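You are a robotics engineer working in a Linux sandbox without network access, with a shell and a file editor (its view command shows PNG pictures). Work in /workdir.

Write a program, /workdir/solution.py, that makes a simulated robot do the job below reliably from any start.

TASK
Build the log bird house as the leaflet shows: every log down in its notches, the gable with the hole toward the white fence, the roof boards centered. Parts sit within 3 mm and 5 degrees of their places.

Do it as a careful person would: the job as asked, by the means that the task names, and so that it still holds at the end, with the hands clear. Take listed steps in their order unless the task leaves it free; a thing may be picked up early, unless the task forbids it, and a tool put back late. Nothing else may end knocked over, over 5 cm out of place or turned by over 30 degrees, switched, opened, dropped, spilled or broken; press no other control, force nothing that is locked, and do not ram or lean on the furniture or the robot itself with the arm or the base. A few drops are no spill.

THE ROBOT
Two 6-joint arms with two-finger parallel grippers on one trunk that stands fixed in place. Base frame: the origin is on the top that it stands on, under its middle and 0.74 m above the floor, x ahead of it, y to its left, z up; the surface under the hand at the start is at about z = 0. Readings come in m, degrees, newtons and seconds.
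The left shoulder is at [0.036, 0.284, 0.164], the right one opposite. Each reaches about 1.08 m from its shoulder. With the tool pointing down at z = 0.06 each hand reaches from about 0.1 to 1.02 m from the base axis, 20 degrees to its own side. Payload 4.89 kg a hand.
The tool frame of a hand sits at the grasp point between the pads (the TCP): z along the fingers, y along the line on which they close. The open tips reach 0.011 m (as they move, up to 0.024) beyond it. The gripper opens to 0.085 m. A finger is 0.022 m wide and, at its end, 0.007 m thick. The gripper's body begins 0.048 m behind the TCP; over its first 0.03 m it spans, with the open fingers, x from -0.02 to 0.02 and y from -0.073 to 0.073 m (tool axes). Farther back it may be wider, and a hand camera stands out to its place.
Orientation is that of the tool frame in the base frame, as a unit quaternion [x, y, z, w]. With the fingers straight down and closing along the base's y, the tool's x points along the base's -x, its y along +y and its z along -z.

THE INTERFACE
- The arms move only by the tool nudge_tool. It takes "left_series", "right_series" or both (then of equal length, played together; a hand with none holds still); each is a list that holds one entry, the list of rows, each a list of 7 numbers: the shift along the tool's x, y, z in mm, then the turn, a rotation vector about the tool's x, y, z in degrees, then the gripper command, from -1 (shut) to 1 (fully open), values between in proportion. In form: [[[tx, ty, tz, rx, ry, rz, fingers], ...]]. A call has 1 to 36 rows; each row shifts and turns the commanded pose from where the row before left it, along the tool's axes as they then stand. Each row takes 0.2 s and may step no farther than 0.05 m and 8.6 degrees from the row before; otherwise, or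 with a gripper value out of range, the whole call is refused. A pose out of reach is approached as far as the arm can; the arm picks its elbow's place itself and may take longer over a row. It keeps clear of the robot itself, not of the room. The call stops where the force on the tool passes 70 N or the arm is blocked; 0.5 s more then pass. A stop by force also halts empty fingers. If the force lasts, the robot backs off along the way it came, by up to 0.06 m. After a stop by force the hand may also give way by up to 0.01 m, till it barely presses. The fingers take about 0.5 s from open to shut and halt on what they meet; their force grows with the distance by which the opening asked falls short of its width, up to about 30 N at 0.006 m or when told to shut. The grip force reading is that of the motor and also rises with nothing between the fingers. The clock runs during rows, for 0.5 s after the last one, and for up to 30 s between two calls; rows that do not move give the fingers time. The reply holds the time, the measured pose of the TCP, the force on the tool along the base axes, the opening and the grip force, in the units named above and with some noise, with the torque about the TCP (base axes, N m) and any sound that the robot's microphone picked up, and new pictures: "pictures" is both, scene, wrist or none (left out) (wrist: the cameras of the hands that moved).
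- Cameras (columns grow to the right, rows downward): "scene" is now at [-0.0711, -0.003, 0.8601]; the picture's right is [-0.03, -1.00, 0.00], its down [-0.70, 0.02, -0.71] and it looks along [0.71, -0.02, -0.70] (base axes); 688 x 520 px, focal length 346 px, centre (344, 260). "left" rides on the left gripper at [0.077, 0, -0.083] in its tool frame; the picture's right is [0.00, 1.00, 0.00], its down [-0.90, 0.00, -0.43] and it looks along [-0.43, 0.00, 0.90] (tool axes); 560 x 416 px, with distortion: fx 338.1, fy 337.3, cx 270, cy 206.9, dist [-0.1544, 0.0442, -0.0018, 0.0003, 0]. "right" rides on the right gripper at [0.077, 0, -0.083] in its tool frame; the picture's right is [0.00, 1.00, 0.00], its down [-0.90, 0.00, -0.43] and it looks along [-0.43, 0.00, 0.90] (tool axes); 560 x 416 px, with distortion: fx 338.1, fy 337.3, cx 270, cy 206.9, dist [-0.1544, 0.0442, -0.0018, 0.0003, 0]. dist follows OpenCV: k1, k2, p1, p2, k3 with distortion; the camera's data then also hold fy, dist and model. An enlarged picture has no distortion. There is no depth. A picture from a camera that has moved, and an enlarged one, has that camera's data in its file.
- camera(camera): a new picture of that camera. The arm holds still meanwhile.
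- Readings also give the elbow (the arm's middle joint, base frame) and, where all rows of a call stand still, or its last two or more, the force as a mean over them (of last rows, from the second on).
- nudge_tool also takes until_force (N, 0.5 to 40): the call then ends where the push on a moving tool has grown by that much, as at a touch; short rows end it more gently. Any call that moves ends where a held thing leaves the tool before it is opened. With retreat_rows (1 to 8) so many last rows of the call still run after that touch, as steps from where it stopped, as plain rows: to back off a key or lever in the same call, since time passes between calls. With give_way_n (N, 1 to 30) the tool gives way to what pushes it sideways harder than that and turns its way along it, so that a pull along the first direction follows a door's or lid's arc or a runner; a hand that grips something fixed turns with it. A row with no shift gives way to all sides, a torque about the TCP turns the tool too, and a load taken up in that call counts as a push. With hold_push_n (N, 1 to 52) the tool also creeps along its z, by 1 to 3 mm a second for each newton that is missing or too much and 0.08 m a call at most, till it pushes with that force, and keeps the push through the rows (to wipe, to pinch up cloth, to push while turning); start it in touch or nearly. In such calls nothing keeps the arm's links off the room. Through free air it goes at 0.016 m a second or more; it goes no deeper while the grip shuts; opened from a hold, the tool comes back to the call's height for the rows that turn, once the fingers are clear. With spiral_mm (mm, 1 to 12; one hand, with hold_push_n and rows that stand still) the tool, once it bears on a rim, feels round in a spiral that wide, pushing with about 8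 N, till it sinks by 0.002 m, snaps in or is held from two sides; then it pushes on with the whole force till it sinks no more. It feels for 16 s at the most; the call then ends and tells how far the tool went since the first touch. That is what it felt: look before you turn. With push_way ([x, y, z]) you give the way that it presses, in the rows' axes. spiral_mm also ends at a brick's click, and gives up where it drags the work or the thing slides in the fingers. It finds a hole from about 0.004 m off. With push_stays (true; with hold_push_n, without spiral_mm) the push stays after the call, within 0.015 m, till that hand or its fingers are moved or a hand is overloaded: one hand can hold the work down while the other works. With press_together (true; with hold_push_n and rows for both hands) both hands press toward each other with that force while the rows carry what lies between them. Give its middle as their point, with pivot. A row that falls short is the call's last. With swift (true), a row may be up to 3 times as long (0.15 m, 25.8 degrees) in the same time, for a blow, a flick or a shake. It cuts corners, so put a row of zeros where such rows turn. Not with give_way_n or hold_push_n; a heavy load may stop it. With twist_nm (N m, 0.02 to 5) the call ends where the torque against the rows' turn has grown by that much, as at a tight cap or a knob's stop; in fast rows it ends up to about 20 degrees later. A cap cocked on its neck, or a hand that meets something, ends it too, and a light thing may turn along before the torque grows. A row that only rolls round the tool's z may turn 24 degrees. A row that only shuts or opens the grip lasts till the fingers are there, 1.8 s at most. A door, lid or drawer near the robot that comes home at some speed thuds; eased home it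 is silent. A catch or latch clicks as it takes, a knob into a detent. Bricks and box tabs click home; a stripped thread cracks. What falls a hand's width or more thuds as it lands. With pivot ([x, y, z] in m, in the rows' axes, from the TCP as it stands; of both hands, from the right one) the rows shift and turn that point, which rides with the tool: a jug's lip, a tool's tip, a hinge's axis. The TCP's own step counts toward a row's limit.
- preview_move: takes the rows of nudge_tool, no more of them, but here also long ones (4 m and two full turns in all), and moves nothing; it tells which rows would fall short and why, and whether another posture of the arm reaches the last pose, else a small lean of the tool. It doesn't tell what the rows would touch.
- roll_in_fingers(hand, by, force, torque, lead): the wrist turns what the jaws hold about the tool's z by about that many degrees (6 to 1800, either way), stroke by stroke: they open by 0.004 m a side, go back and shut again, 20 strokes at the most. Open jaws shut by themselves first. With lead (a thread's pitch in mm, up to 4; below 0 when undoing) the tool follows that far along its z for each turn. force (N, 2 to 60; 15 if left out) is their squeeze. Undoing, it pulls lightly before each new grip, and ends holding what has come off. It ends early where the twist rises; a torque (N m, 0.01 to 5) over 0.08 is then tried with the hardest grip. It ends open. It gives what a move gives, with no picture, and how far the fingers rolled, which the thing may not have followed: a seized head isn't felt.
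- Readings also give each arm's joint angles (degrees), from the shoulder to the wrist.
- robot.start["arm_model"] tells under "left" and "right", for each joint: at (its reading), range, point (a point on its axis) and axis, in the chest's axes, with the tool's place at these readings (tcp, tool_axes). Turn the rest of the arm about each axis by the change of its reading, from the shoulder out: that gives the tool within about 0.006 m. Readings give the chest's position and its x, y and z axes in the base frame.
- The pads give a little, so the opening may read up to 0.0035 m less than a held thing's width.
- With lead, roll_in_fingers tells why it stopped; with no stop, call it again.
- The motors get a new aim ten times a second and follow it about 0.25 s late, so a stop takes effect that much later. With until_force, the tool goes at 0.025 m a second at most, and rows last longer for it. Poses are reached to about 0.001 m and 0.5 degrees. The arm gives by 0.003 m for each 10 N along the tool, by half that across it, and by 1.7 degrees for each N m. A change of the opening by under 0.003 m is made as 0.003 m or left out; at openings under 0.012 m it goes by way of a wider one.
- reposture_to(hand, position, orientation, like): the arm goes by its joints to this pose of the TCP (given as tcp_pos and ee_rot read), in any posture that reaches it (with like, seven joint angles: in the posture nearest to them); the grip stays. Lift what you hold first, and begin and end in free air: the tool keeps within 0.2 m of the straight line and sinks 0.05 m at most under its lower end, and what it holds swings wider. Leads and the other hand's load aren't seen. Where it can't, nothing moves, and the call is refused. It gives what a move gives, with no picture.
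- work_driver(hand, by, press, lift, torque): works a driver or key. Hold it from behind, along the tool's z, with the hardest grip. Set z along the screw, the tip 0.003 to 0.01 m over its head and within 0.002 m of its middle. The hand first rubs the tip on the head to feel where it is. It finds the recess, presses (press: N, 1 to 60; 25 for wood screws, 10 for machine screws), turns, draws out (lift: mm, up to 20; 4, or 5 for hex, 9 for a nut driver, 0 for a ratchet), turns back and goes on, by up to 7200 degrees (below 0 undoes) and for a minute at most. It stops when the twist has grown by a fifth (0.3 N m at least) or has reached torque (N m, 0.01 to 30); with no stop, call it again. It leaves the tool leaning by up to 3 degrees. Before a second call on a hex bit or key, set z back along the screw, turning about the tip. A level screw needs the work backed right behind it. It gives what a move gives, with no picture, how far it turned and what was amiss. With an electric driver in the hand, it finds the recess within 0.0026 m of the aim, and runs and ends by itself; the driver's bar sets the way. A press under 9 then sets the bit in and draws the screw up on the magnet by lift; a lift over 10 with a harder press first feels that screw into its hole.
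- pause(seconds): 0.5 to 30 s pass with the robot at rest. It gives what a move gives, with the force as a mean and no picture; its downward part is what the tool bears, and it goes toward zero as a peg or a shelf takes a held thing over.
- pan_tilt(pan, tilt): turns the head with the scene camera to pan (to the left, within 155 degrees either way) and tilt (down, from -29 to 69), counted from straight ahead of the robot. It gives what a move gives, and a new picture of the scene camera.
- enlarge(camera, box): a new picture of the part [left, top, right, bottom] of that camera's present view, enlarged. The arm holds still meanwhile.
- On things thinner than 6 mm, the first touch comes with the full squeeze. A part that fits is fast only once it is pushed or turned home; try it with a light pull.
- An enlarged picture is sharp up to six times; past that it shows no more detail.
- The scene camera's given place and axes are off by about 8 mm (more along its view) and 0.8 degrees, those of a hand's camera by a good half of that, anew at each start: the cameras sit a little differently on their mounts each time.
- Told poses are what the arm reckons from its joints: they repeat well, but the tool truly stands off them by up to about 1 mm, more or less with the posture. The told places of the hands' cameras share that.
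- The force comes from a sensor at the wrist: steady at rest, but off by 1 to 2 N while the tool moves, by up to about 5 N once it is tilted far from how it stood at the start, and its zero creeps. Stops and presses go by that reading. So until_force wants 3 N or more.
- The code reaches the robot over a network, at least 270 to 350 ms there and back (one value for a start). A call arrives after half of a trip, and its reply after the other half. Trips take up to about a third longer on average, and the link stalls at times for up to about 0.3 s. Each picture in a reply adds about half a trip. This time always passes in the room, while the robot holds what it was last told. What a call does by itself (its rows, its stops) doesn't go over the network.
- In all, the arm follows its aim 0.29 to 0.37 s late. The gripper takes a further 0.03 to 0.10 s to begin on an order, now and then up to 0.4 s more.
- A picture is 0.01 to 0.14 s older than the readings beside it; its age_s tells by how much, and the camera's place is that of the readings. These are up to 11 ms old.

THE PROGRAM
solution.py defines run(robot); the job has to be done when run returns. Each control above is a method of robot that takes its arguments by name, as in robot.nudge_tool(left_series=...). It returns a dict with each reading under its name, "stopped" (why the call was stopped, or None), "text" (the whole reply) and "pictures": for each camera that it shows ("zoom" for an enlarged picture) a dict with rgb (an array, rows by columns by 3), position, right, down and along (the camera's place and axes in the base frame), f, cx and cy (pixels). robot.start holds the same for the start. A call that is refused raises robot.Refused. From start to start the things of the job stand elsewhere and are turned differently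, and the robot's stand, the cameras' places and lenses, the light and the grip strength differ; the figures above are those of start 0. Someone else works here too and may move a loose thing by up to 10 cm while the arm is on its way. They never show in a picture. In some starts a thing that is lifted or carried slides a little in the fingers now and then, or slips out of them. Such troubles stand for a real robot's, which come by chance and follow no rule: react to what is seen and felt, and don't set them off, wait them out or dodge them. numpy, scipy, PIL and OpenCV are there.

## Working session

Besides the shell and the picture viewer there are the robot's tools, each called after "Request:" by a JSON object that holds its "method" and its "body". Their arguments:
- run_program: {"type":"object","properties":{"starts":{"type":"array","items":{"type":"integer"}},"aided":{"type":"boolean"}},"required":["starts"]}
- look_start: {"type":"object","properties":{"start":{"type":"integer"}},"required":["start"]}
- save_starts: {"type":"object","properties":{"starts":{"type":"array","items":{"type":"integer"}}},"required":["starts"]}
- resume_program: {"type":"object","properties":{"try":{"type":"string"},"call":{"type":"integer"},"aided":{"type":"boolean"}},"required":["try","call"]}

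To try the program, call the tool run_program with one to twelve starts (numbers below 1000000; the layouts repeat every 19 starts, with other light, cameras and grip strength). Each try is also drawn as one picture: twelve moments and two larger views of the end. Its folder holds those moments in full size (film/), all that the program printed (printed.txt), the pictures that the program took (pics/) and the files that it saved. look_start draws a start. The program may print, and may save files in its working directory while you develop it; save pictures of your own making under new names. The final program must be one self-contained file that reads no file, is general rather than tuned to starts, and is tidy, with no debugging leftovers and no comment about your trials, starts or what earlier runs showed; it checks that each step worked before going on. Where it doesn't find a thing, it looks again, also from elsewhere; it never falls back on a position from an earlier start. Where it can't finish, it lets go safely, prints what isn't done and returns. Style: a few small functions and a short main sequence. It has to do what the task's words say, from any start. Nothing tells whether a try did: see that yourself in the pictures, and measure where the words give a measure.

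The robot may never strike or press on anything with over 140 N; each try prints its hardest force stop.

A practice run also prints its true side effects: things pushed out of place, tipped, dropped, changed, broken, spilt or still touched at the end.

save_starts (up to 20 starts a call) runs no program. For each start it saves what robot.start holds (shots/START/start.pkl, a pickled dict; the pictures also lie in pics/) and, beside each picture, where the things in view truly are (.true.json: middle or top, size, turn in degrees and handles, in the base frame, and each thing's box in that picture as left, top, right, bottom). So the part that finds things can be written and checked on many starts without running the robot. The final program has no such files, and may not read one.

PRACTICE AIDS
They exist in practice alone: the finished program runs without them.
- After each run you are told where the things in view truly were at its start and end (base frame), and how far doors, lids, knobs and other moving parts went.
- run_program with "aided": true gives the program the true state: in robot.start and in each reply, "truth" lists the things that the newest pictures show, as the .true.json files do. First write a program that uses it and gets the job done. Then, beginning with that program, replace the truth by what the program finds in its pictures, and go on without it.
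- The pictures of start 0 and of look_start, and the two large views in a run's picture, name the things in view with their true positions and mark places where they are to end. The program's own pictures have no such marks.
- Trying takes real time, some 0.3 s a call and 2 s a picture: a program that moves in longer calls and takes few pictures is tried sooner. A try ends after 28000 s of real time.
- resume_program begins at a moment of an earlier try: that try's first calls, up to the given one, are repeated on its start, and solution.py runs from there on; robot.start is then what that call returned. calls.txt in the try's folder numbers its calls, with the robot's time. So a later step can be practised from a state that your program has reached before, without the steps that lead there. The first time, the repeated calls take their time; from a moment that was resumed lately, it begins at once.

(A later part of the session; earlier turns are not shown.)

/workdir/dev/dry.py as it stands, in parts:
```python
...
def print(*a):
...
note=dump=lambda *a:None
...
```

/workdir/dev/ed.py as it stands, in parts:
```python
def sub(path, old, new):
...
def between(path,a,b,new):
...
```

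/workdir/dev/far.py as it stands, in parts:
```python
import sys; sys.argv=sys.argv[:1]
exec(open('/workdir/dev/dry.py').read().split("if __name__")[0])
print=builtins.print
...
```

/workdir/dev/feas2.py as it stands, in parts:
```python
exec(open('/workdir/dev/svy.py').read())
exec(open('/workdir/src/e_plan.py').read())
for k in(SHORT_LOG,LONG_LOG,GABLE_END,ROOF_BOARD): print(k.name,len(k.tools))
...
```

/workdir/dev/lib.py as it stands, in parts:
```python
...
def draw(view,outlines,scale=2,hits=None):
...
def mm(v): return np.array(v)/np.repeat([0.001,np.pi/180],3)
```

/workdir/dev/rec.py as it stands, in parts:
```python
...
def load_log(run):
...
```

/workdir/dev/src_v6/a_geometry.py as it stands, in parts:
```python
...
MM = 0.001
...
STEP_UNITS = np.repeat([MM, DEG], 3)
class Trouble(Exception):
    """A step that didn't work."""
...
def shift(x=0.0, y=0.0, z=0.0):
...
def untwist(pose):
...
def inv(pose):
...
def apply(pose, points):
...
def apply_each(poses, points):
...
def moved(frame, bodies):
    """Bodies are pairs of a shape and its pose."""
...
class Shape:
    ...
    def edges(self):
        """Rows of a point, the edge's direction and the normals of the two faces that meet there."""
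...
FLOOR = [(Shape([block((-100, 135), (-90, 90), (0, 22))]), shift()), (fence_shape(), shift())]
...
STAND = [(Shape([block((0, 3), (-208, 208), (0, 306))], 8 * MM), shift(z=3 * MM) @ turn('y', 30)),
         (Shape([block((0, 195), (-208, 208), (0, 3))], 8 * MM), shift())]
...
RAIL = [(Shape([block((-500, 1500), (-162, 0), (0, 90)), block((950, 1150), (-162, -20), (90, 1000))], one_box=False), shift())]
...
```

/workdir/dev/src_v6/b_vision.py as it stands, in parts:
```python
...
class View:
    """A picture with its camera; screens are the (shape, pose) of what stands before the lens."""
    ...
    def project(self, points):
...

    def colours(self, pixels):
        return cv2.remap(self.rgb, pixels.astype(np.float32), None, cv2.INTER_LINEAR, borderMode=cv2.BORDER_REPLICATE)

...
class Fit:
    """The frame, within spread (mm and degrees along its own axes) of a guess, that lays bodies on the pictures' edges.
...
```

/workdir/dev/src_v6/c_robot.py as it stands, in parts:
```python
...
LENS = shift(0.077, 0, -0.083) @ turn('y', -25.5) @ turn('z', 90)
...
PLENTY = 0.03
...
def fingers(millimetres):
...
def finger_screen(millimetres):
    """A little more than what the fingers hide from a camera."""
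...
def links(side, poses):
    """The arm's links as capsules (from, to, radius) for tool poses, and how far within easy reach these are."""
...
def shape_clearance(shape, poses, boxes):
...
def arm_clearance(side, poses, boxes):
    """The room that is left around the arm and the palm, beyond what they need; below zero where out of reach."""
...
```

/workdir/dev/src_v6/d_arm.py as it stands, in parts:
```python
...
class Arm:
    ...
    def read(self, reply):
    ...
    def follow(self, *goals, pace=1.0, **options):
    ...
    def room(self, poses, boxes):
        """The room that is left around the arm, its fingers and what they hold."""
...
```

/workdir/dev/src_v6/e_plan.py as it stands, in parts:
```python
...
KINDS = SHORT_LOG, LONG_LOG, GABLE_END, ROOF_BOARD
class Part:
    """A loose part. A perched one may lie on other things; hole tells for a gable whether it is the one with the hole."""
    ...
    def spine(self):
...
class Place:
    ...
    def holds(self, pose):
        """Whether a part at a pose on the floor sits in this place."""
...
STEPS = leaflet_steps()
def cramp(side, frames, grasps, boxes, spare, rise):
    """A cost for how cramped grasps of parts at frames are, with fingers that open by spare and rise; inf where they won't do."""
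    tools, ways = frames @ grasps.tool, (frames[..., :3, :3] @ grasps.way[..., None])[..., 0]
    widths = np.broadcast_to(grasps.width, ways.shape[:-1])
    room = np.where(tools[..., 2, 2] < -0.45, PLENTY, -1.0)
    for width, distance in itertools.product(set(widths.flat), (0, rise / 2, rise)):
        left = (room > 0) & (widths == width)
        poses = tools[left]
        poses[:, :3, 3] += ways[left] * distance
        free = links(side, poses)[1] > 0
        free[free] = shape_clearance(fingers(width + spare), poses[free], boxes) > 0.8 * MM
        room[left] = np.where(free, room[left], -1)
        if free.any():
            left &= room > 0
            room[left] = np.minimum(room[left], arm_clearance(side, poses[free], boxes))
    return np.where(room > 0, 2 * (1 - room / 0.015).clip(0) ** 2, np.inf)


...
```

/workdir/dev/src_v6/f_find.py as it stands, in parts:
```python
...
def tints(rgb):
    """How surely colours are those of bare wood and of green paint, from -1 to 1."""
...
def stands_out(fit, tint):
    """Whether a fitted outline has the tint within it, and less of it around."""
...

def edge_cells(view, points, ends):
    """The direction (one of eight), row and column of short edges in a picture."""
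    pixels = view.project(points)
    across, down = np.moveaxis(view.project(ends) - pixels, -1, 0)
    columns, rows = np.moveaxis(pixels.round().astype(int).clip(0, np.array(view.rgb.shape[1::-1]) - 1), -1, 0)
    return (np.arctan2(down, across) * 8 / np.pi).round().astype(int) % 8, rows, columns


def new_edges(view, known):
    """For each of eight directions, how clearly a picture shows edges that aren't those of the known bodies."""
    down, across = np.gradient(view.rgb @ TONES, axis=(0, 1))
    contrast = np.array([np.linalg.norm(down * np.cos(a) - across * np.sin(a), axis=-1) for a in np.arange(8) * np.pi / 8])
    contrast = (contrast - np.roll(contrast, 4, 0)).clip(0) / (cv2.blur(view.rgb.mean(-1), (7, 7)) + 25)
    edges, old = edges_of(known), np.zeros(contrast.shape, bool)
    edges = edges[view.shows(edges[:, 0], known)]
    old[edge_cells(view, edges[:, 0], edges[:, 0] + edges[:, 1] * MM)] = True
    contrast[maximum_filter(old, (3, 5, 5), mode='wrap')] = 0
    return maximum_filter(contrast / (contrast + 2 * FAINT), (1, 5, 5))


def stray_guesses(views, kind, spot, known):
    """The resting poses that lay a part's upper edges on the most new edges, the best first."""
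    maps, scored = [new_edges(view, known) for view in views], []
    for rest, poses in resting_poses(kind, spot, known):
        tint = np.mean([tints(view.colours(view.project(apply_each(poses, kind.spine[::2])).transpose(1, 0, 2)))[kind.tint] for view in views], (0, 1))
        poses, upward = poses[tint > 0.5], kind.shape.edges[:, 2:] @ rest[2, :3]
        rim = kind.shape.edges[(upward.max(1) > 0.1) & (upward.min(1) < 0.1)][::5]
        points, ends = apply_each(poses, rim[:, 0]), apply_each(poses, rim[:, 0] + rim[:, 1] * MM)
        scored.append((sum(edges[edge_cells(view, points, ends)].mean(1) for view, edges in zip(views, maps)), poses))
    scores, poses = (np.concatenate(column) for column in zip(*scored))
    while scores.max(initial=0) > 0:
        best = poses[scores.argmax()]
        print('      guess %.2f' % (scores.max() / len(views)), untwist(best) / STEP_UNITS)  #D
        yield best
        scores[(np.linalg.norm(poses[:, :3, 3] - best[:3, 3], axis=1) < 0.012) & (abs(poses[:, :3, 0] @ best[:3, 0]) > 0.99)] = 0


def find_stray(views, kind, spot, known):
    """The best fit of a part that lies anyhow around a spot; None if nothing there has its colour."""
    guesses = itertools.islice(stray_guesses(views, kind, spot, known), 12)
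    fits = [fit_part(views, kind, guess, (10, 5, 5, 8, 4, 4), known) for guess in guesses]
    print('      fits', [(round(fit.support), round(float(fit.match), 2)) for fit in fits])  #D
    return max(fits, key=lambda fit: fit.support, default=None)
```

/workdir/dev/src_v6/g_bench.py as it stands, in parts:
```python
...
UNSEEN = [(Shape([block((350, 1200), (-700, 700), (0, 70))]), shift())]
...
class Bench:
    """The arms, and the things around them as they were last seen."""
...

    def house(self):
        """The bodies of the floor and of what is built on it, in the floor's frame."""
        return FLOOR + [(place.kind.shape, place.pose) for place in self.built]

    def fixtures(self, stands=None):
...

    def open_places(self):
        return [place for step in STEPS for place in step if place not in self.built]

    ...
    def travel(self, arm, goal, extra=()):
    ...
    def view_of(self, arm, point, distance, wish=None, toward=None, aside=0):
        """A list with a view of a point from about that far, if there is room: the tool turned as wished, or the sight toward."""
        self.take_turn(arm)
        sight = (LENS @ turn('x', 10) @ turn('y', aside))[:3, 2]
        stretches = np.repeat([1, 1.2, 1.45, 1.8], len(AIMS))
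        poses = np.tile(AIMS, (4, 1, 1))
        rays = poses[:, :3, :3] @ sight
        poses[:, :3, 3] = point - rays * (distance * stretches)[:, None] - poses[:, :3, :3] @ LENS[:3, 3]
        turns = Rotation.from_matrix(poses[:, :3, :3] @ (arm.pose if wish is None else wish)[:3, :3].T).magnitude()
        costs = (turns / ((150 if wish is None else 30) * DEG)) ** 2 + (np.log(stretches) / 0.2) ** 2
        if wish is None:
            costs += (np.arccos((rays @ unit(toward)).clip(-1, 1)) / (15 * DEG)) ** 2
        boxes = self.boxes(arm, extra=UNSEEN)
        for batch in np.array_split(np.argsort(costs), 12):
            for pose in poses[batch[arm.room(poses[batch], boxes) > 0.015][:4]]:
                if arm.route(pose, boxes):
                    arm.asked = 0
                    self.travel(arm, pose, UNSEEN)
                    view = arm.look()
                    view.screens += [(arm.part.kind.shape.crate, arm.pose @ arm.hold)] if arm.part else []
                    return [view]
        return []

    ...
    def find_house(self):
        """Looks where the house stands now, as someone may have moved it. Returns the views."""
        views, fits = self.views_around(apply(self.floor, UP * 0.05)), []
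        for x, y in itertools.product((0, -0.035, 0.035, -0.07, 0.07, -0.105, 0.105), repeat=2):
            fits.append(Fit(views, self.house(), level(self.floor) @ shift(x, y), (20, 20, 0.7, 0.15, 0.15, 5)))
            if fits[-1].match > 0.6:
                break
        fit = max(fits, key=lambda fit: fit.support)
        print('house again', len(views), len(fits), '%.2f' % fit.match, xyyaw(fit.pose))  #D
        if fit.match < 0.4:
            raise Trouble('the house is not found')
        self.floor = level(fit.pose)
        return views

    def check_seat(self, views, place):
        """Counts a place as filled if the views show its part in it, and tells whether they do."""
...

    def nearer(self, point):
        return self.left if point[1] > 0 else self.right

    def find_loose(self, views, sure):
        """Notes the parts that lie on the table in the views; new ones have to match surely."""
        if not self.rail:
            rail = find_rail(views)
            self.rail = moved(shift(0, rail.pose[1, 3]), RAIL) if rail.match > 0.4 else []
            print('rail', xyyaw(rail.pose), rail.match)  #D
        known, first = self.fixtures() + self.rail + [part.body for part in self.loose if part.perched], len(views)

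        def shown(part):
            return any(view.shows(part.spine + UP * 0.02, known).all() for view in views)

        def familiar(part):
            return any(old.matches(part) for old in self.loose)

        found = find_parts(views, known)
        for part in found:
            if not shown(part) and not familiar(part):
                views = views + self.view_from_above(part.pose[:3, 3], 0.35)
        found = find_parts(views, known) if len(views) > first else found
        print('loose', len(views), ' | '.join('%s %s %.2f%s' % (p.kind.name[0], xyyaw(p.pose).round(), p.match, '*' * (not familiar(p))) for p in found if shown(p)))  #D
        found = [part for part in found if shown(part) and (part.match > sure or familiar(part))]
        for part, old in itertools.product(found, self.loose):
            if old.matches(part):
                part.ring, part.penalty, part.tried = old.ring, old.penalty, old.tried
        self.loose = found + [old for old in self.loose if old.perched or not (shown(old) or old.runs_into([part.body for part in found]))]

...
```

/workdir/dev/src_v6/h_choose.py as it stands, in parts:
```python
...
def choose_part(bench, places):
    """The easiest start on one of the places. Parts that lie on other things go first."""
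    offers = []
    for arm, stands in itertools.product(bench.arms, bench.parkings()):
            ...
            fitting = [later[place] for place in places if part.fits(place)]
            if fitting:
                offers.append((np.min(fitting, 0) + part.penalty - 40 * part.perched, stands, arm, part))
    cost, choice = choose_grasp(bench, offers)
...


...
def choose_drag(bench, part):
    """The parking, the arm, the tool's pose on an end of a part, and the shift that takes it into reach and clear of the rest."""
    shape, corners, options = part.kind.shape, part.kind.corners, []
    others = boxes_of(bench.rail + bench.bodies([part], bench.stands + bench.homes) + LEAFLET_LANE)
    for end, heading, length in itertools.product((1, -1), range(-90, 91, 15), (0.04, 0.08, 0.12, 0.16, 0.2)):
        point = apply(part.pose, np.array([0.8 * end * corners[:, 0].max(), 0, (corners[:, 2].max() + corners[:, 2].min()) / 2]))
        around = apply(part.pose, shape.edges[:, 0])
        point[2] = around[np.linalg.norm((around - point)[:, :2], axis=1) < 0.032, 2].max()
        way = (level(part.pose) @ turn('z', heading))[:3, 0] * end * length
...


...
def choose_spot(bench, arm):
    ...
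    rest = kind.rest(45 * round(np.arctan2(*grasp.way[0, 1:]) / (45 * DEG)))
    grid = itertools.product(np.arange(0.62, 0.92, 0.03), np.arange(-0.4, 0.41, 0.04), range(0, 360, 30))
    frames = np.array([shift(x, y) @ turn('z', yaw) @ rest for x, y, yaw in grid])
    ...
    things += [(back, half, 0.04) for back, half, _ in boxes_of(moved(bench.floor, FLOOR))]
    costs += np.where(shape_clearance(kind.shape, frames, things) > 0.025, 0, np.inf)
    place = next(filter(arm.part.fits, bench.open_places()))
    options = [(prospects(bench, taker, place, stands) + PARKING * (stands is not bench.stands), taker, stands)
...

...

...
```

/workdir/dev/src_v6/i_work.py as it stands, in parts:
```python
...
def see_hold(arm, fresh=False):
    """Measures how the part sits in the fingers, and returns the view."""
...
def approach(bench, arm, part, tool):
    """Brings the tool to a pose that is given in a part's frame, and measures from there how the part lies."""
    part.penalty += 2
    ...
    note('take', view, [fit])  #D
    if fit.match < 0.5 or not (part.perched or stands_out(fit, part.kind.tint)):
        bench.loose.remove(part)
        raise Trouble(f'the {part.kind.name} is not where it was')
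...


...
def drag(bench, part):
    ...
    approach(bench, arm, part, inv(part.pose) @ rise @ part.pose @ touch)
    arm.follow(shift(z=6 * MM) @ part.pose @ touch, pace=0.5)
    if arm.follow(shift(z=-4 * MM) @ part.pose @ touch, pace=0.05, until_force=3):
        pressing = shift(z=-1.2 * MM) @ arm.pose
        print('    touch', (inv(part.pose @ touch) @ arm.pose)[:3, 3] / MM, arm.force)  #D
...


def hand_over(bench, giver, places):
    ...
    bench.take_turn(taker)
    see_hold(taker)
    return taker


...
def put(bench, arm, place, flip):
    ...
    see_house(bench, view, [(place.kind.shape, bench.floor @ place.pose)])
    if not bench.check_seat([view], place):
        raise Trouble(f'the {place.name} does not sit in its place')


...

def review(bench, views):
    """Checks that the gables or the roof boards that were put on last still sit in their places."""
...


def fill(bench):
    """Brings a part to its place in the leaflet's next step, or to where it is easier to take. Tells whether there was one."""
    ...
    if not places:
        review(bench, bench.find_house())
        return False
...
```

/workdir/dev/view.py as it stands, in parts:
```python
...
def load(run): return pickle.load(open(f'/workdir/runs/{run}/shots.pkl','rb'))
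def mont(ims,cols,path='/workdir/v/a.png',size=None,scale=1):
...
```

```bash
cd /workdir && ls runs/019_start21 | grep -v -E "^n[0-9]|state|stray" ; cat dev/ed.py; cat dev/dryall.sh; cat dev/dry.py; cat dev/lib.py dev/rec.py
```

```text
calls.txt
film
film.png
log.pkl
out.txt
pics
printed.txt
solution.py
def sub(path, old, new):
    p='/workdir/src/'+path; s=open(p).read(); assert s.count(old)==1,(path,old,s.count(old)); open(p,'w').write(s.replace(old,new))
def between(path,a,b,new):
    p='/workdir/src/'+path; s=open(p).read(); i=s.index(a); j=s.index(b,i) if b else len(s); open(p,'w').write(s[:i]+new+s[j:])
#!/bin/bash
export OMP_NUM_THREADS=1
python3 dev/dry.py 0 2 4 6 8 10 12 14 16 18 > v/dry_a.txt 2>&1 &
python3 dev/dry.py 1 3 5 7 9 11 13 15 17 > v/dry_b.txt 2>&1
wait; sort -n v/dry_a.txt v/dry_b.txt
# kinematic dry run of the planner: python3 dev/dry.py [-v] layouts...
import sys; sys.path.insert(0,'/workdir/dev')
from lib import *
import json, types, builtins
exec(source('j'))
exec('def xyyaw'+open('/workdir/dev/hook.py').read().split('def xyyaw')[1].split('_notes')[0])
def truth(n): return json.load(open(f'/workdir/shots/{n%19}/pics/000_scene.true.json'))['things']
def floor_of(n):
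    fl=truth(n)[0]; return shift(*fl['centre'][:2])@turn('z',fl['yaw']-90)@shift(-0.0175)
CB={0:.031,1:.04,2:.03,3:.03,4:-.02,5:.027,6:.03,7:.045,8:.097,9:-.017,10:-.09,11:-.08}
LF={0:(563,58,-171.5),1:(554,-58,176),2:(572,69,174),3:(554,-60,180),4:(554,-45,174),5:(566,-62,176),6:(539,68,177),7:(541,113,180),8:(557,42,-175),9:(563,-14,-177),10:(563,-120,-178),11:(555,-40,-177)}
BOARDS=pickle.load(open('/workdir/dev/boards.pkl','rb'))
V='-v' in sys.argv; LOG=[]
def print(*a):
    t=' '.join(map(str,a)); LOG.append(t)
    if V and not t.startswith(('    ','stand opt')): builtins.print(t)
note=dump=lambda *a:None
ROBOT=types.SimpleNamespace(_n=0); ROWS=[0]
def play(self,poses,**o):
    if len(poses): self.pose=self.measured=poses[-1]
    ROWS[0]+=len(poses)+5; self.force=0
    if self.asked>0: self.width=self.asked
    elif not self.part and not getattr(self,'got',0): self.width=0
Arm.play=play
def grip(self,opening):
    self.asked=opening; self.got=opening==0; self.width=opening or 0.003
Arm.grip=grip
Arm.look=lambda self: None
class Fit:
    def __init__(s,views,bodies,guess,*a): s.pose=guess; s.match=1; s.support=10
stands_out=lambda *a: True
def close_on(arm,grasp,tool):
    arm.follow(tool); arm.asked=0; arm.width=grasp.width*MM; arm.got=1
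see_hold=lambda arm,fresh=False: None
see_house=lambda *a: None
def check_seat(bench,views,place):
    if place not in bench.built: bench.built.append(place)
    return True
Bench.check_seat=check_seat
Bench.find_house=lambda self: [v for v in self.views_around(apply(self.floor, UP * 0.05))]
Arm.look=lambda self: types.SimpleNamespace(screens=[])
def find_stands(self):
    for arm in self.arms: self.travel(arm,arm.rest)
Bench.find_stands=find_stands
_set_down=set_down
def set_down(bench,arm):
    part=arm.part; keep=[]
    global choose_spot
    cs=choose_spot
    def wrap(*a): keep.append(cs(*a)); return keep[0]
    choose_spot=wrap
    try: r=_set_down(bench,arm)
    finally: choose_spot=cs
    part.pose=keep[0]; part.penalty=0; part.tried=[]; bench.loose.append(part); return r
_drag=drag
def drag(bench,part):
    global choose_drag
    cd=choose_drag; keep=[]
    def wrap(*a): keep.append(cd(*a)); return keep[0]
    choose_drag=wrap
    try: _drag(bench,part)
    finally: choose_drag=cd
    part.pose=keep[0][3]@part.pose
Bench.take_stock=lambda self,spots: None
def make(n):
    st=pickle.load(open(f'/workdir/shots/{n}/start.pkl','rb'))
    b=Bench(types.SimpleNamespace(start=st)); b.floor=floor_of(n)
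    lf=LF.get(n,(555,0,180)); b.stands=[shift(.066,CB.get(n,0.03)),shift(lf[0]*MM,lf[1]*MM)@turn('z',lf[2])]; b.homes=list(b.stands)
    b.rail=moved(shift(0,-0.62),RAIL)
    for t in truth(n)[1:]:
        k=SHORT_LOG if 'short' in t['name'] else LONG_LOG if 'long' in t['name'] else GABLE_END
        p=Part(k,shift(*t['centre'][:2])@turn('z',t['yaw'])@k.rests[0],1); b.loose.append(p)
        if k is GABLE_END: p.hole='entrance' in t['name']
    for x,y,yaw in BOARDS[n]:
        g=[shift((x+dx)*MM,(y+dy)*MM)@turn('z',yaw+da)@ROOF_BOARD.rests[0] for dx in (0,-10,10,-20,20) for dy in (0,-6,6,-12,12) for da in (0,-3,3)][:1 if x>1000 else None]
        c=shape_clearance(BOARD,np.array(g),boxes_of(b.bodies()))
        b.loose.append(Part(ROOF_BOARD,g[np.argmax(c.clip(None,0.018))],1))
    for a in b.arms: a.pose=a.measured=a.rest
    return b
if __name__=='__main__':
  for n in [int(a) for a in sys.argv[1:] if a!='-v']:
    b=make(n); LOG.clear(); ROWS[0]=0; t0=time.time(); end='ok'
    try:
        persist(b,clear_way,recover); persist(b,fill,recover)
        empty_hands(b); put_stands_back(b); clear_hands(b)
    except Trouble as e: end='FAIL '+str(e)
    costs=[float(l.split()[1]) for l in LOG if l.startswith('  cost')]
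    builtins.print(n,end,'built',len(b.built),'carries',sum(l.startswith('stand opt') for l in LOG),'setdowns',sum('set down' in l for l in LOG),'handovers',sum('hand over' in l for l in LOG),
      'drags',sum(l.startswith('  drag') for l in LOG),'leans',sum(l.startswith('  take') and not l.endswith('lean 0') for l in LOG),'rows %ds'%(ROWS[0]*.2),'cpu %ds'%(time.time()-t0),'near',[l.split()[1][0]+l.split()[-1] for l in LOG if l.startswith('  near') and float(l.split()[-1])>2],'costs',np.round(costs).astype(int),set(l for l in LOG if l.startswith('Looking')),flush=True)
import sys,glob,pickle,time
import numpy as np, cv2
np.set_printoptions(precision=2,suppress=True,linewidth=170)
def source(upto='z'):
    return ''.join(open(f).read() for f in sorted(glob.glob('/workdir/src/*.py')) if f.split('/')[-1][0]<=upto)
def draw(view,outlines,scale=2,hits=None):
    im=cv2.resize(view.rgb.clip(0,255).astype(np.uint8),None,fx=scale,fy=scale,interpolation=cv2.INTER_CUBIC)
    for o in outlines:
        if o.view is not view: continue
        off,cl=o.nearest_edges(1.2)
        for p,f,c in zip(o.pixels,off,cl):
            col=(0,255,0) if abs(f)<1 and c>0.5 else (255,0,0)
            q=((p+0.5)*scale-0.5)
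            cv2.circle(im,(int(q[0]*16),int(q[1]*16)),16,col,-1,cv2.LINE_AA,4)
    return im
def mm(v): return np.array(v)/np.repeat([0.001,np.pi/180],3)
import pickle,glob,cv2
def load_log(run):
    d=f'/workdir/runs/{run}'
    out=[]
    with open(d+'/log.pkl','rb') as f:
        while True:
            try: out.append(pickle.load(f))
            except EOFError: break
    files={}
    for p in sorted(glob.glob(d+'/pics/*.png'),key=lambda p:int(p.split('/')[-1].split('_')[0])):
        files.setdefault(p.split('_')[-1][:-4],[]).append(p)
    class Pic(dict):
        def __missing__(self,k):
            if k=='rgb': return cv2.imread(self['file'])[:,:,::-1].copy()
            raise KeyError(k)
    for name,args,r in out:
        for c in r['pictures']:
            r['pictures'][c]=Pic(r['pictures'][c]); r['pictures'][c]['file']=files[c].pop(0) if files.get(c) else None
    return out
```

```bash
cd /workdir && bash dev/dryall.sh > v/dry_before.txt; cat v/dry_before.txt | cut -c1-230; cat > v/e1.py <<'E'
exec(open('/workdir/dev/ed.py').read())
# tints by nearest pixel
sub('b_vision.py','''    def colours(self, pixels):
''','''    def cells(self, points):
        """The rows and columns of the pixels that show the points."""
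        columns, rows = np.moveaxis(self.project(points).round().astype(int).clip(0, np.array(self.rgb.shape[1::-1]) - 1), -1, 0)
        return rows, columns

    def colours(self, pixels):
''')
between('f_find.py','def edge_cells','def new_edges','''def edge_cells(view, points, ends):
    """The direction (one of eight), row and column of short edges in a picture."""
    across, down = np.moveaxis(view.project(ends) - view.project(points), -1, 0)
    return (np.arctan2(down, across) * 8 / np.pi).round().astype(int) % 8, *view.cells(points)


''')
sub('f_find.py','''    maps, scored = [new_edges(view, known) for view in views], []
''','''    maps, tinted, scored = [new_edges(view, known) for view in views], [tints(view.rgb)[kind.tint] for view in views], []
''')
sub('f_find.py','''        tint = np.mean([tints(view.colours(view.project(apply_each(poses, kind.spine[::2])).transpose(1, 0, 2)))[kind.tint] for view in views], (0, 1))
''','''        tint = np.mean([picture[view.cells(apply_each(poses, kind.spine[::2]))] for view, picture in zip(views, tinted)], (0, 2))
''')
sub('f_find.py',"(round(fit.support), round(float(fit.match), 2))","(round(max(fit.support, -999)), round(float(fit.match), 2))")
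# bodies
between('g_bench.py','    def house(self)','    def open_places','''    def house(self, but=()):
        """The bodies of the floor and of what is built on it, in the floor's frame."""
        return FLOOR + [(place.kind.shape, place.pose) for place in self.built if place not in but]

    def bodies(self, but=(), stands=None):
        bodies = [body for stand in (self.stands if stands is None else stands) for body in moved(stand, STAND)]
        bodies += [] if self.floor is None else moved(self.floor, self.house(but))
        return bodies + [part.body for part in self.loose if part not in but]

''')
sub('g_bench.py','''self.fixtures() + self.rail + [part.body for part in self.loose if part.perched], len(views)''','''self.bodies([part for part in self.loose if not part.perched]) + self.rail, len(views)''')
sub('g_bench.py','''                    arm.asked = 0
                    self.travel(arm, pose, UNSEEN)
''','''                    self.travel(arm, pose, UNSEEN)
                    arm.asked = 0
''')
between('g_bench.py','    def check_seat','    def nearer','''    def sits(self, views, place):
        """Whether the views show a place's part in it."""
        near, far = (Fit(views, [(place.kind.shape, shift())], self.floor @ place.pose, spread, self.bodies([place]))
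                     for spread in ((1.2, 1.2, 0.4, 0.3, 0.2, 0.7), (8, 8, 8, 3, 6, 3)))
        fit = far if far.support > near.support + 8 * len(views) else near
        print('    seated %.2f' % fit.match, untwist(inv(self.floor @ place.pose) @ fit.pose) / STEP_UNITS, '%.0f %.0f' % (near.support, far.support))  #D
        note('seated', views[0], [fit])  #D
        return fit.match > 0.4 and place.holds(inv(self.floor) @ fit.pose)

    def review(self, views):
        """Checks that the parts that were put on last sit in their places."""
        topmost = list(itertools.takewhile(lambda place: place.kind is self.built[-1].kind, self.built[::-1]))
        shifted = [place for place in topmost if not self.sits(views, place)]
        self.built = [place for place in self.built if place not in shifted]
        if shifted:
            raise Trouble(f'the {shifted[0].name} does not sit in its place')

''')
between('i_work.py','def review(','def fill(','')
sub('i_work.py',"review(bench, bench.find_house())","bench.review(bench.find_house())")
sub('j_main.py',"review(bench, views)","bench.review(views)")
sub('i_work.py','''    if not bench.check_seat([view], place):
        raise Trouble(f'the {place.name} does not sit in its place')
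''','''    bench.built.append(place)
    if not bench.sits([view], place):
        bench.review(bench.find_house())
''')
# approach
sub('i_work.py','''    if fit.match < 0.5 or not (part.perched or stands_out(fit, part.kind.tint)):
''','''    if not fit.outlines:
        return
    if fit.match < 0.5 or not (part.perched or stands_out(fit, part.kind.tint)):
''')
sub('i_work.py','''and measures from there how the part lies."""''','''and measures how the part lies if it shows from there."""''')
sub('i_work.py','''    arm.follow(shift(z=6 * MM) @ part.pose @ touch, pace=0.5)
    if arm.follow(shift(z=-4 * MM) @ part.pose @ touch, pace=0.05, until_force=3):
''','''    blocked = arm.follow(shift(z=6 * MM) @ part.pose @ touch, pace=0.3, until_force=6)
    if not blocked and arm.follow(shift(z=-4 * MM) @ part.pose @ touch, pace=0.05, until_force=3):
''')
sub('i_work.py','''    see_hold(taker)
''','''    see_hold(taker, fresh=True)
''')
sub('i_work.py',"    if fit.match < 0.4:\n        raise Trouble(f'the {kind.name} is not seen","    if fit.match < (0.45 if fresh else 0.3):\n        raise Trouble(f'the {kind.name} is not seen")
# drag point
sub('h_choose.py','''    shape, corners, options = part.kind.shape, part.kind.corners, []
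''','''    shape, options = part.kind.shape, []
    along, around = shape.edges[:, 0, 0], apply(part.pose, shape.edges[:, 0])
''')
sub('h_choose.py','''        point = apply(part.pose, np.array([0.8 * end * corners[:, 0].max(), 0, (corners[:, 2].max() + corners[:, 2].min()) / 2]))
        around = apply(part.pose, shape.edges[:, 0])
''','''        point = around[abs(along - 0.8 * end * along.max()) < 6 * MM].mean(0)
''')
sub('h_choose.py','''            if fitting:
''','''            if fitting and (part.perched or len(part.tried) < 3):
''')
sub('h_choose.py','''np.arange(-0.4, 0.41, 0.04)''','''np.arange(-0.56, 0.57, 0.04)''')
sub('h_choose.py','''    costs += np.where(shape_clearance(kind.shape, frames, things) > 0.025, 0, np.inf)
''','''    room = shape_clearance(kind.shape, frames, things)
    costs += np.where(room > 0.008, 20 * (1 - room / 0.025).clip(0), np.inf)
''')
sub('e_plan.py','''        free = links(side, poses)[1] > 0
        free[free] = shape_clearance(fingers(width + spare), poses[free], boxes) > 0.8 * MM
        room[left] = np.where(free, room[left], -1)
        if free.any():
            left &= room > 0
            room[left] = np.minimum(room[left], arm_clearance(side, poses[free], boxes))
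''','''        tips = np.where(links(side, poses)[1] > 0, PLENTY, -1.0)
        tips[tips > 0] = shape_clearance(fingers(width + spare), poses[tips > 0], boxes) - 0.8 * MM
        room[left] = np.minimum(room[left], tips * 8)
        if (tips > 0).any():
            left &= room > 0
            room[left] = np.minimum(room[left], arm_clearance(side, poses[tips > 0], boxes))
''')
s=open('/workdir/dev/dry.py').read()
i=s.index('def check_seat'); j=s.index('Bench.find_house=')
s=s[:i]+'Bench.sits=lambda *a: True\n'+s[j:]
s=s.replace('s.match=1; s.support=10','s.match=1; s.support=10; s.outlines=[1]')
open('/workdir/dev/dry.py','w').write(s)
E
python3 v/e1.py && bash dev/dryall.sh | cut -c1-230
```

```text
0 ok built 19 carries 10 setdowns 0 handovers 0 drags 0 leans 0 rows 699s cpu 16s near ['l5.8', 'l16.9'] costs [2 4 4 6 0 0 0 0 0 1 0 0 0 5 5 2 7 0 5] set()
1 ok built 19 carries 4 setdowns 0 handovers 0 drags 0 leans 0 rows 548s cpu 12s near ['l20.2', 'l7.5'] costs [ 3  7  0  2  0  2  0  1  0  2  0  1  0  3  1  2 12  4  8] set()
2 ok built 19 carries 8 setdowns 0 handovers 0 drags 0 leans 0 rows 639s cpu 12s near ['l13.8', 'l23.8'] costs [ 3  5  0  6  0  2  0  3  0  2  0  3  0  2  1  2 10  0  6] set()
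3 ok built 19 carries 10 setdowns 0 handovers 0 drags 2 leans 0 rows 715s cpu 14s near ['rinf'] costs [2 5 0 2 0 0 1 5 0 1 0 1 0 2 0 0 7 5 0] set()
4 ok built 19 carries 8 setdowns 1 handovers 0 drags 0 leans 1 rows 649s cpu 13s near ['l12.6', 'rinf', 'l12.6'] costs [0 2 5 0 0 0 0 0 0 7 0 0 0 1 0 0 5 0 3] set()
5 ok built 19 carries 8 setdowns 0 handovers 0 drags 0 leans 0 rows 661s cpu 13s near ['l3.5', 'l6.4'] costs [2 5 5 8 0 1 0 0 0 1 0 0 0 3 0 4 8 0 5] set()
6 ok built 19 carries 6 setdowns 0 handovers 0 drags 0 leans 0 rows 597s cpu 15s near ['l10.8'] costs [ 1  3  5  0  0  0  0  0  0  0  0  0  0  1  5  0 10  0  4] set()
7 ok built 19 carries 8 setdowns 0 handovers 0 drags 0 leans 0 rows 642s cpu 15s near [] costs [0 3 3 5 0 5 0 0 0 0 0 0 0 2 0 2 5 5 1] set()
8 ok built 19 carries 8 setdowns 0 handovers 0 drags 0 leans 1 rows 677s cpu 14s near ['s2.3', 'l11.8', 'r3.5'] costs [ 0  5 12  3  0  1  0  5  0  2  0  1  0  2  0  6  1  0  1] set()
9 ok built 19 carries 8 setdowns 0 handovers 0 drags 0 leans 0 rows 639s cpu 12s near ['l7.7', 'l4.0'] costs [ 5  6  0  2  0  1  0  0  0  2  0  0  1  0  0  1 13  5  7] set()
10 ok built 19 carries 6 setdowns 0 handovers 0 drags 0 leans 0 rows 595s cpu 18s near ['s4.3'] costs [1 5 0 0 0 0 0 0 0 0 0 0 0 0 2 1 6 0 2] set()
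11 ok built 19 carries 8 setdowns 1 handovers 0 drags 2 leans 1 rows 682s cpu 14s near ['s3.4', 'rinf'] costs [ 0  5  0  0  0  0  0  0  0  1  0  5  0  1  8  1 15  0  5  0] set()
12 ok built 19 carries 8 setdowns 0 handovers 0 drags 0 leans 0 rows 639s cpu 15s near ['l5.8'] costs [ 0  4 12  0  0  5  0  0  0  0  0  0  0  2  0  1  6  1  1] set()
13 ok built 19 carries 6 setdowns 0 handovers 0 drags 0 leans 0 rows 596s cpu 13s near ['l6.1', 'r3.5'] costs [1 4 1 5 0 0 0 0 0 0 0 0 1 4 0 2 1 4 7] set()
14 ok built 19 carries 14 setdowns 0 handovers 0 drags 0 leans 1 rows 784s cpu 16s near ['s3.2', 'l9.5', 'l20.8', 'l6.2'] costs [ 2  4  5  5  0  0 22  0  0  1  0  0  0  5 10  5  6  0  5] set()
15 ok built 19 carries 14 setdowns 0 handovers 0 drags 0 leans 0 rows 769s cpu 13s near ['l8.4', 'l10.9'] costs [5 6 0 5 0 6 0 1 0 1 0 2 0 8 6 4 7 5 3] set()
16 ok built 19 carries 8 setdowns 0 handovers 0 drags 0 leans 0 rows 640s cpu 15s near ['s3.2', 'l3.0'] costs [0 5 5 0 0 0 0 0 0 0 0 0 0 5 0 0 1 0 2] set()
17 ok built 19 carries 12 setdowns 0 handovers 0 drags 0 leans 0 rows 731s cpu 15s near ['l6.9', 'l7.7'] costs [2 4 5 6 0 1 0 0 0 1 0 0 0 5 5 0 7 5 1] set()
18 ok built 19 carries 16 setdowns 2 handovers 0 drags 0 leans 0 rows 867s cpu 16s near ['l11.9', 'l12.8'] costs [ 5  2  0  5  0 14  2  6  4  0 14  8  6  4  0  8  7  2 14  0 10] set()
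0 ok built 19 carries 10 setdowns 0 handovers 0 drags 0 leans 0 rows 697s cpu 17s near ['l5.8', 'l16.9'] costs [2 4 4 6 0 0 0 0 0 1 0 0 0 5 5 2 7 0 6] set()
1 ok built 19 carries 4 setdowns 0 handovers 0 drags 0 leans 0 rows 548s cpu 12s near ['l20.2', 'l8.5'] costs [ 3  7  0  2  0  2  0  1  0  2  0  1  0  3  1  2 12  4  8] set()
2 ok built 19 carries 8 setdowns 0 handovers 0 drags 0 leans 0 rows 639s cpu 13s near ['l13.8', 'l23.8'] costs [ 3  5  0  6  0  2  0  3  0  2  0  3  0  2  1  2 10  0  6] set()
3 ok built 19 carries 10 setdowns 0 handovers 0 drags 2 leans 0 rows 711s cpu 16s near ['rinf'] costs [2 5 0 2 0 0 1 5 0 1 0 1 0 2 0 0 7 5 0] set()
4 ok built 19 carries 8 setdowns 1 handovers 0 drags 0 leans 1 rows 643s cpu 14s near ['l12.6', 'rinf', 'l12.6'] costs [0 2 5 0 0 0 0 0 0 7 0 0 0 1 0 0 5 0 3] set()
5 ok built 19 carries 8 setdowns 0 handovers 0 drags 0 leans 0 rows 657s cpu 13s near ['l3.5', 'l6.4'] costs [2 5 0 8 0 1 0 0 0 1 0 0 0 3 0 4 8 0 6] set()
6 ok built 19 carries 6 setdowns 0 handovers 0 drags 0 leans 0 rows 590s cpu 14s near ['l10.8'] costs [ 1  3  5  0  0  0  0  0  0  0  0  0  0  1  5  0 10  0  4] set()
7 ok built 19 carries 8 setdowns 0 handovers 0 drags 0 leans 0 rows 638s cpu 15s near ['l2.1'] costs [0 3 5 2 0 5 0 0 0 0 0 0 0 2 0 2 5 5 1] set()
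8 ok built 19 carries 8 setdowns 0 handovers 0 drags 0 leans 1 rows 678s cpu 14s near ['s2.3', 'l11.8', 'r3.5'] costs [ 0  5 12  3  0  1  0  5  0  2  0  1  0  2  0  6  1  0  2] set()
9 ok built 19 carries 8 setdowns 0 handovers 0 drags 0 leans 0 rows 623s cpu 12s near ['l7.7', 'l4.0'] costs [ 5  6  0  2  0  1  0  0  0  2  0  0  1  0  0  1 13  5  7] set()
10 ok built 19 carries 6 setdowns 0 handovers 0 drags 0 leans 0 rows 592s cpu 18s near ['s4.3'] costs [1 5 0 0 0 0 0 0 0 0 0 0 0 0 2 1 6 0 2] set()
11 ok built 19 carries 8 setdowns 1 handovers 0 drags 2 leans 1 rows 683s cpu 14s near ['s3.4', 'rinf'] costs [ 0  5  0  0  0  0  0  0  0  1  0  5  0  1  8  1 15  0  5  0] set()
12 ok built 19 carries 8 setdowns 0 handovers 0 drags 0 leans 0 rows 653s cpu 14s near ['l6.1'] costs [ 0  4 12  0  0  0  5  0  0  0  0  0  0  2  0  1  6  1  1] set()
13 ok built 19 carries 6 setdowns 0 handovers 0 drags 0 leans 0 rows 596s cpu 13s near ['l6.1', 'r3.5'] costs [1 4 1 5 0 0 0 0 0 0 0 0 1 4 0 2 1 4 7] set()
14 ok built 19 carries 14 setdowns 0 handovers 0 drags 0 leans 1 rows 784s cpu 15s near ['s3.2', 'l9.5', 'l20.8', 'l6.2'] costs [ 2  4  5  5  0  0 23  0  0  1  0  0  0  5 10  5  6  0  6] set()
15 ok built 19 carries 12 setdowns 0 handovers 0 drags 0 leans 0 rows 721s cpu 11s near ['l8.4', 'l10.9'] costs [5 2 0 8 0 1 0 1 0 1 0 2 0 8 6 4 7 5 3] set()
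16 ok built 19 carries 8 setdowns 0 handovers 0 drags 0 leans 0 rows 628s cpu 14s near ['s3.2', 'l3.0'] costs [0 5 5 0 0 0 0 0 0 0 0 0 0 5 0 0 1 0 2] set()
17 ok built 19 carries 12 setdowns 0 handovers 0 drags 0 leans 0 rows 726s cpu 13s near ['l6.9', 'l7.7'] costs [2 4 5 6 0 1 0 0 0 1 0 0 0 5 5 0 7 5 1] set()
18 ok built 19 carries 16 setdowns 3 handovers 0 drags 0 leans 0 rows 874s cpu 15s near ['l11.9', 'l12.8'] costs [ 5  2  0  5  0 14  2  6  4  0 14  8  6  4  0  8  7  2 15  0  5  4] set()
```

```bash
cd /workdir && ls runs/019_*/stray*.pkl | tr '\n' ' '; cat > dev/t_stray.py <<'E'
exec(open('/workdir/dev/svy.py').read())
import types, resource, builtins
def load_bench(S):
    b=Bench.__new__(Bench); b.floor,b.stands,b.homes=S['floor'],S['stands'],S['homes']
    b.rail=[(RAIL[0][0],p) for p in S['rail']]
    places=[p for step in STEPS for p in step]
    b.built=[next(p for p in places if p.name==n and np.allclose(p.pose,T)) for n,T in S['built']]
    b.loose=[Part(next(k for k in KINDS if k.name==n),T,1,per) for n,T,hole,ring,per in S['loose']]
    return b
def load_views(run,tags):
    L=load_log(run); out=[]
    for call,side,mount,offset,width in tags:
        v=View(L[call][2]['pictures'][side],mount,offset); v.screens=[(finger_screen(round(width/MM)),v.told@inv(LENS))]; out.append(v)
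    return out
if __name__=='__main__':
    ims=[]
    for f in sys.argv[1:]:
        run=f.split('/')[-2]; S=pickle.load(open(f,'rb')); b=load_bench(S); views=load_views(run,S['views'])
        kind=next(k for k in KINDS if k.name==S['kind']); t=time.time()
        print=lambda *a: builtins.print(*a) if 'guess' not in str(a[0]) else None
        fit=find_stray(views,kind,S['spot'],b.bodies()+b.rail)
        builtins.print(f,S['spot'],'%.0fs %dMB'%(time.time()-t,resource.getrusage(0).ru_maxrss/1000),fit and (round(fit.match,2),mm(untwist(fit.pose))))
        ims+=[draw(v,fit.outlines if fit else []) for v in views]
    mont(ims,3,scale=0.5)
E
python3 dev/t_stray.py $(ls runs/019_start{25,28,32,36}/stray*gable.pkl)
```

```text
runs/019_start21/stray314_short.pkl runs/019_start21/stray532_roof.pkl runs/019_start24/stray428_long.pkl runs/019_start24/stray428_roof.pkl runs/019_start24/stray86_long.pkl runs/019_start25/stray207_short.pkl runs/019_start25/stray311_short.pkl runs/019_start25/stray449_short.pkl runs/019_start25/stray579_gable.pkl runs/019_start25/stray96_short.pkl runs/019_start26/stray180_short.pkl runs/019_start26/stray346_short.pkl runs/019_start26/stray645_roof.pkl runs/019_start26/stray661_roof.pkl runs/019_start26/stray693_roof.pkl runs/019_start26/stray725_roof.pkl runs/019_start26/stray741_roof.pkl runs/019_start26/stray757_roof.pkl runs/019_start26/stray773_roof.pkl runs/019_start26/stray789_roof.pkl runs/019_start26/stray805_roof.pkl runs/019_start28/stray212_long.pkl runs/019_start28/stray330_long.pkl runs/019_start28/stray548_short.pkl runs/019_start28/stray701_gable.pkl runs/019_start29/stray160_long.pkl runs/019_start29/stray435_roof.pkl runs/019_start29/stray487_roof.pkl runs/019_start29/stray496_roof.pkl runs/019_start29/stray574_roof.pkl runs/019_start29/stray633_roof.pkl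 runs/019_start29/stray663_roof.pkl runs/019_start31/stray94_short.pkl runs/019_start32/stray423_gable.pkl runs/019_start34/stray110_roof.pkl runs/019_start34/stray205_short.pkl runs/019_start35/stray261_short.pkl runs/019_start35/stray306_short.pkl runs/019_start36/stray175_long.pkl runs/019_start36/stray405_short.pkl runs/019_start36/stray522_gable.pkl       fits [(188, 0.78), (-114, 0.23), (-98, 0.21), (-124, 0.23), (-128, 0.22), (-96, 0.26), (-68, 0.13), (-142, 0.21), (-126, 0.22), (-151, 0.22), (-84, 0.28), (-121, 0.26)]
runs/019_start25/stray579_gable.pkl [0.75 0.01 0.18] 26s 319MB (np.float64(0.78), array([745.75,  18.33, 108.35,  66.84,  69.04,  71.21]))
      fits [(-118, 0.17), (-127, 0.28), (-145, 0.22), (-102, 0.2), (-122, 0.2), (-141, 0.23), (-119, 0.24), (-138, 0.26), (-107, 0.21), (-105, 0.27), (-130, 0.23), (-122, 0.29)]
runs/019_start28/stray701_gable.pkl [ 0.79 -0.02  0.16] 25s 333MB (np.float64(0.2), array([847.71,  25.01, 127.93, -39.71,  52.49,  21.89]))
      fits [(-122, 0.23), (-144, 0.23), (-131, 0.22), (-131, 0.25), (-169, 0.19), (-163, 0.2), (-185, 0.21), (-171, 0.19), (-140, 0.22), (-146, 0.23), (-124, 0.23), (-123, 0.28)]
runs/019_start32/stray423_gable.pkl [ 0.87 -0.    0.16] 25s 362MB (np.float64(0.23), array([813.94,  27.41,  74.23,  46.35, -16.49,  37.67]))
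      fits [(-125, 0.21), (-104, 0.25), (-139, 0.27), (-131, 0.23), (-172, 0.19), (-102, 0.25), (-128, 0.28), (-140, 0.23), (-114, 0.26), (-135, 0.24), (-102, 0.3), (-96, 0.26)]
runs/019_start36/stray522_gable.pkl [0.76 0.03 0.16] 25s 362MB (np.float64(0.26), array([817.76,  32.71, 135.85, -83.46, -31.28, 146.2 ]))
```

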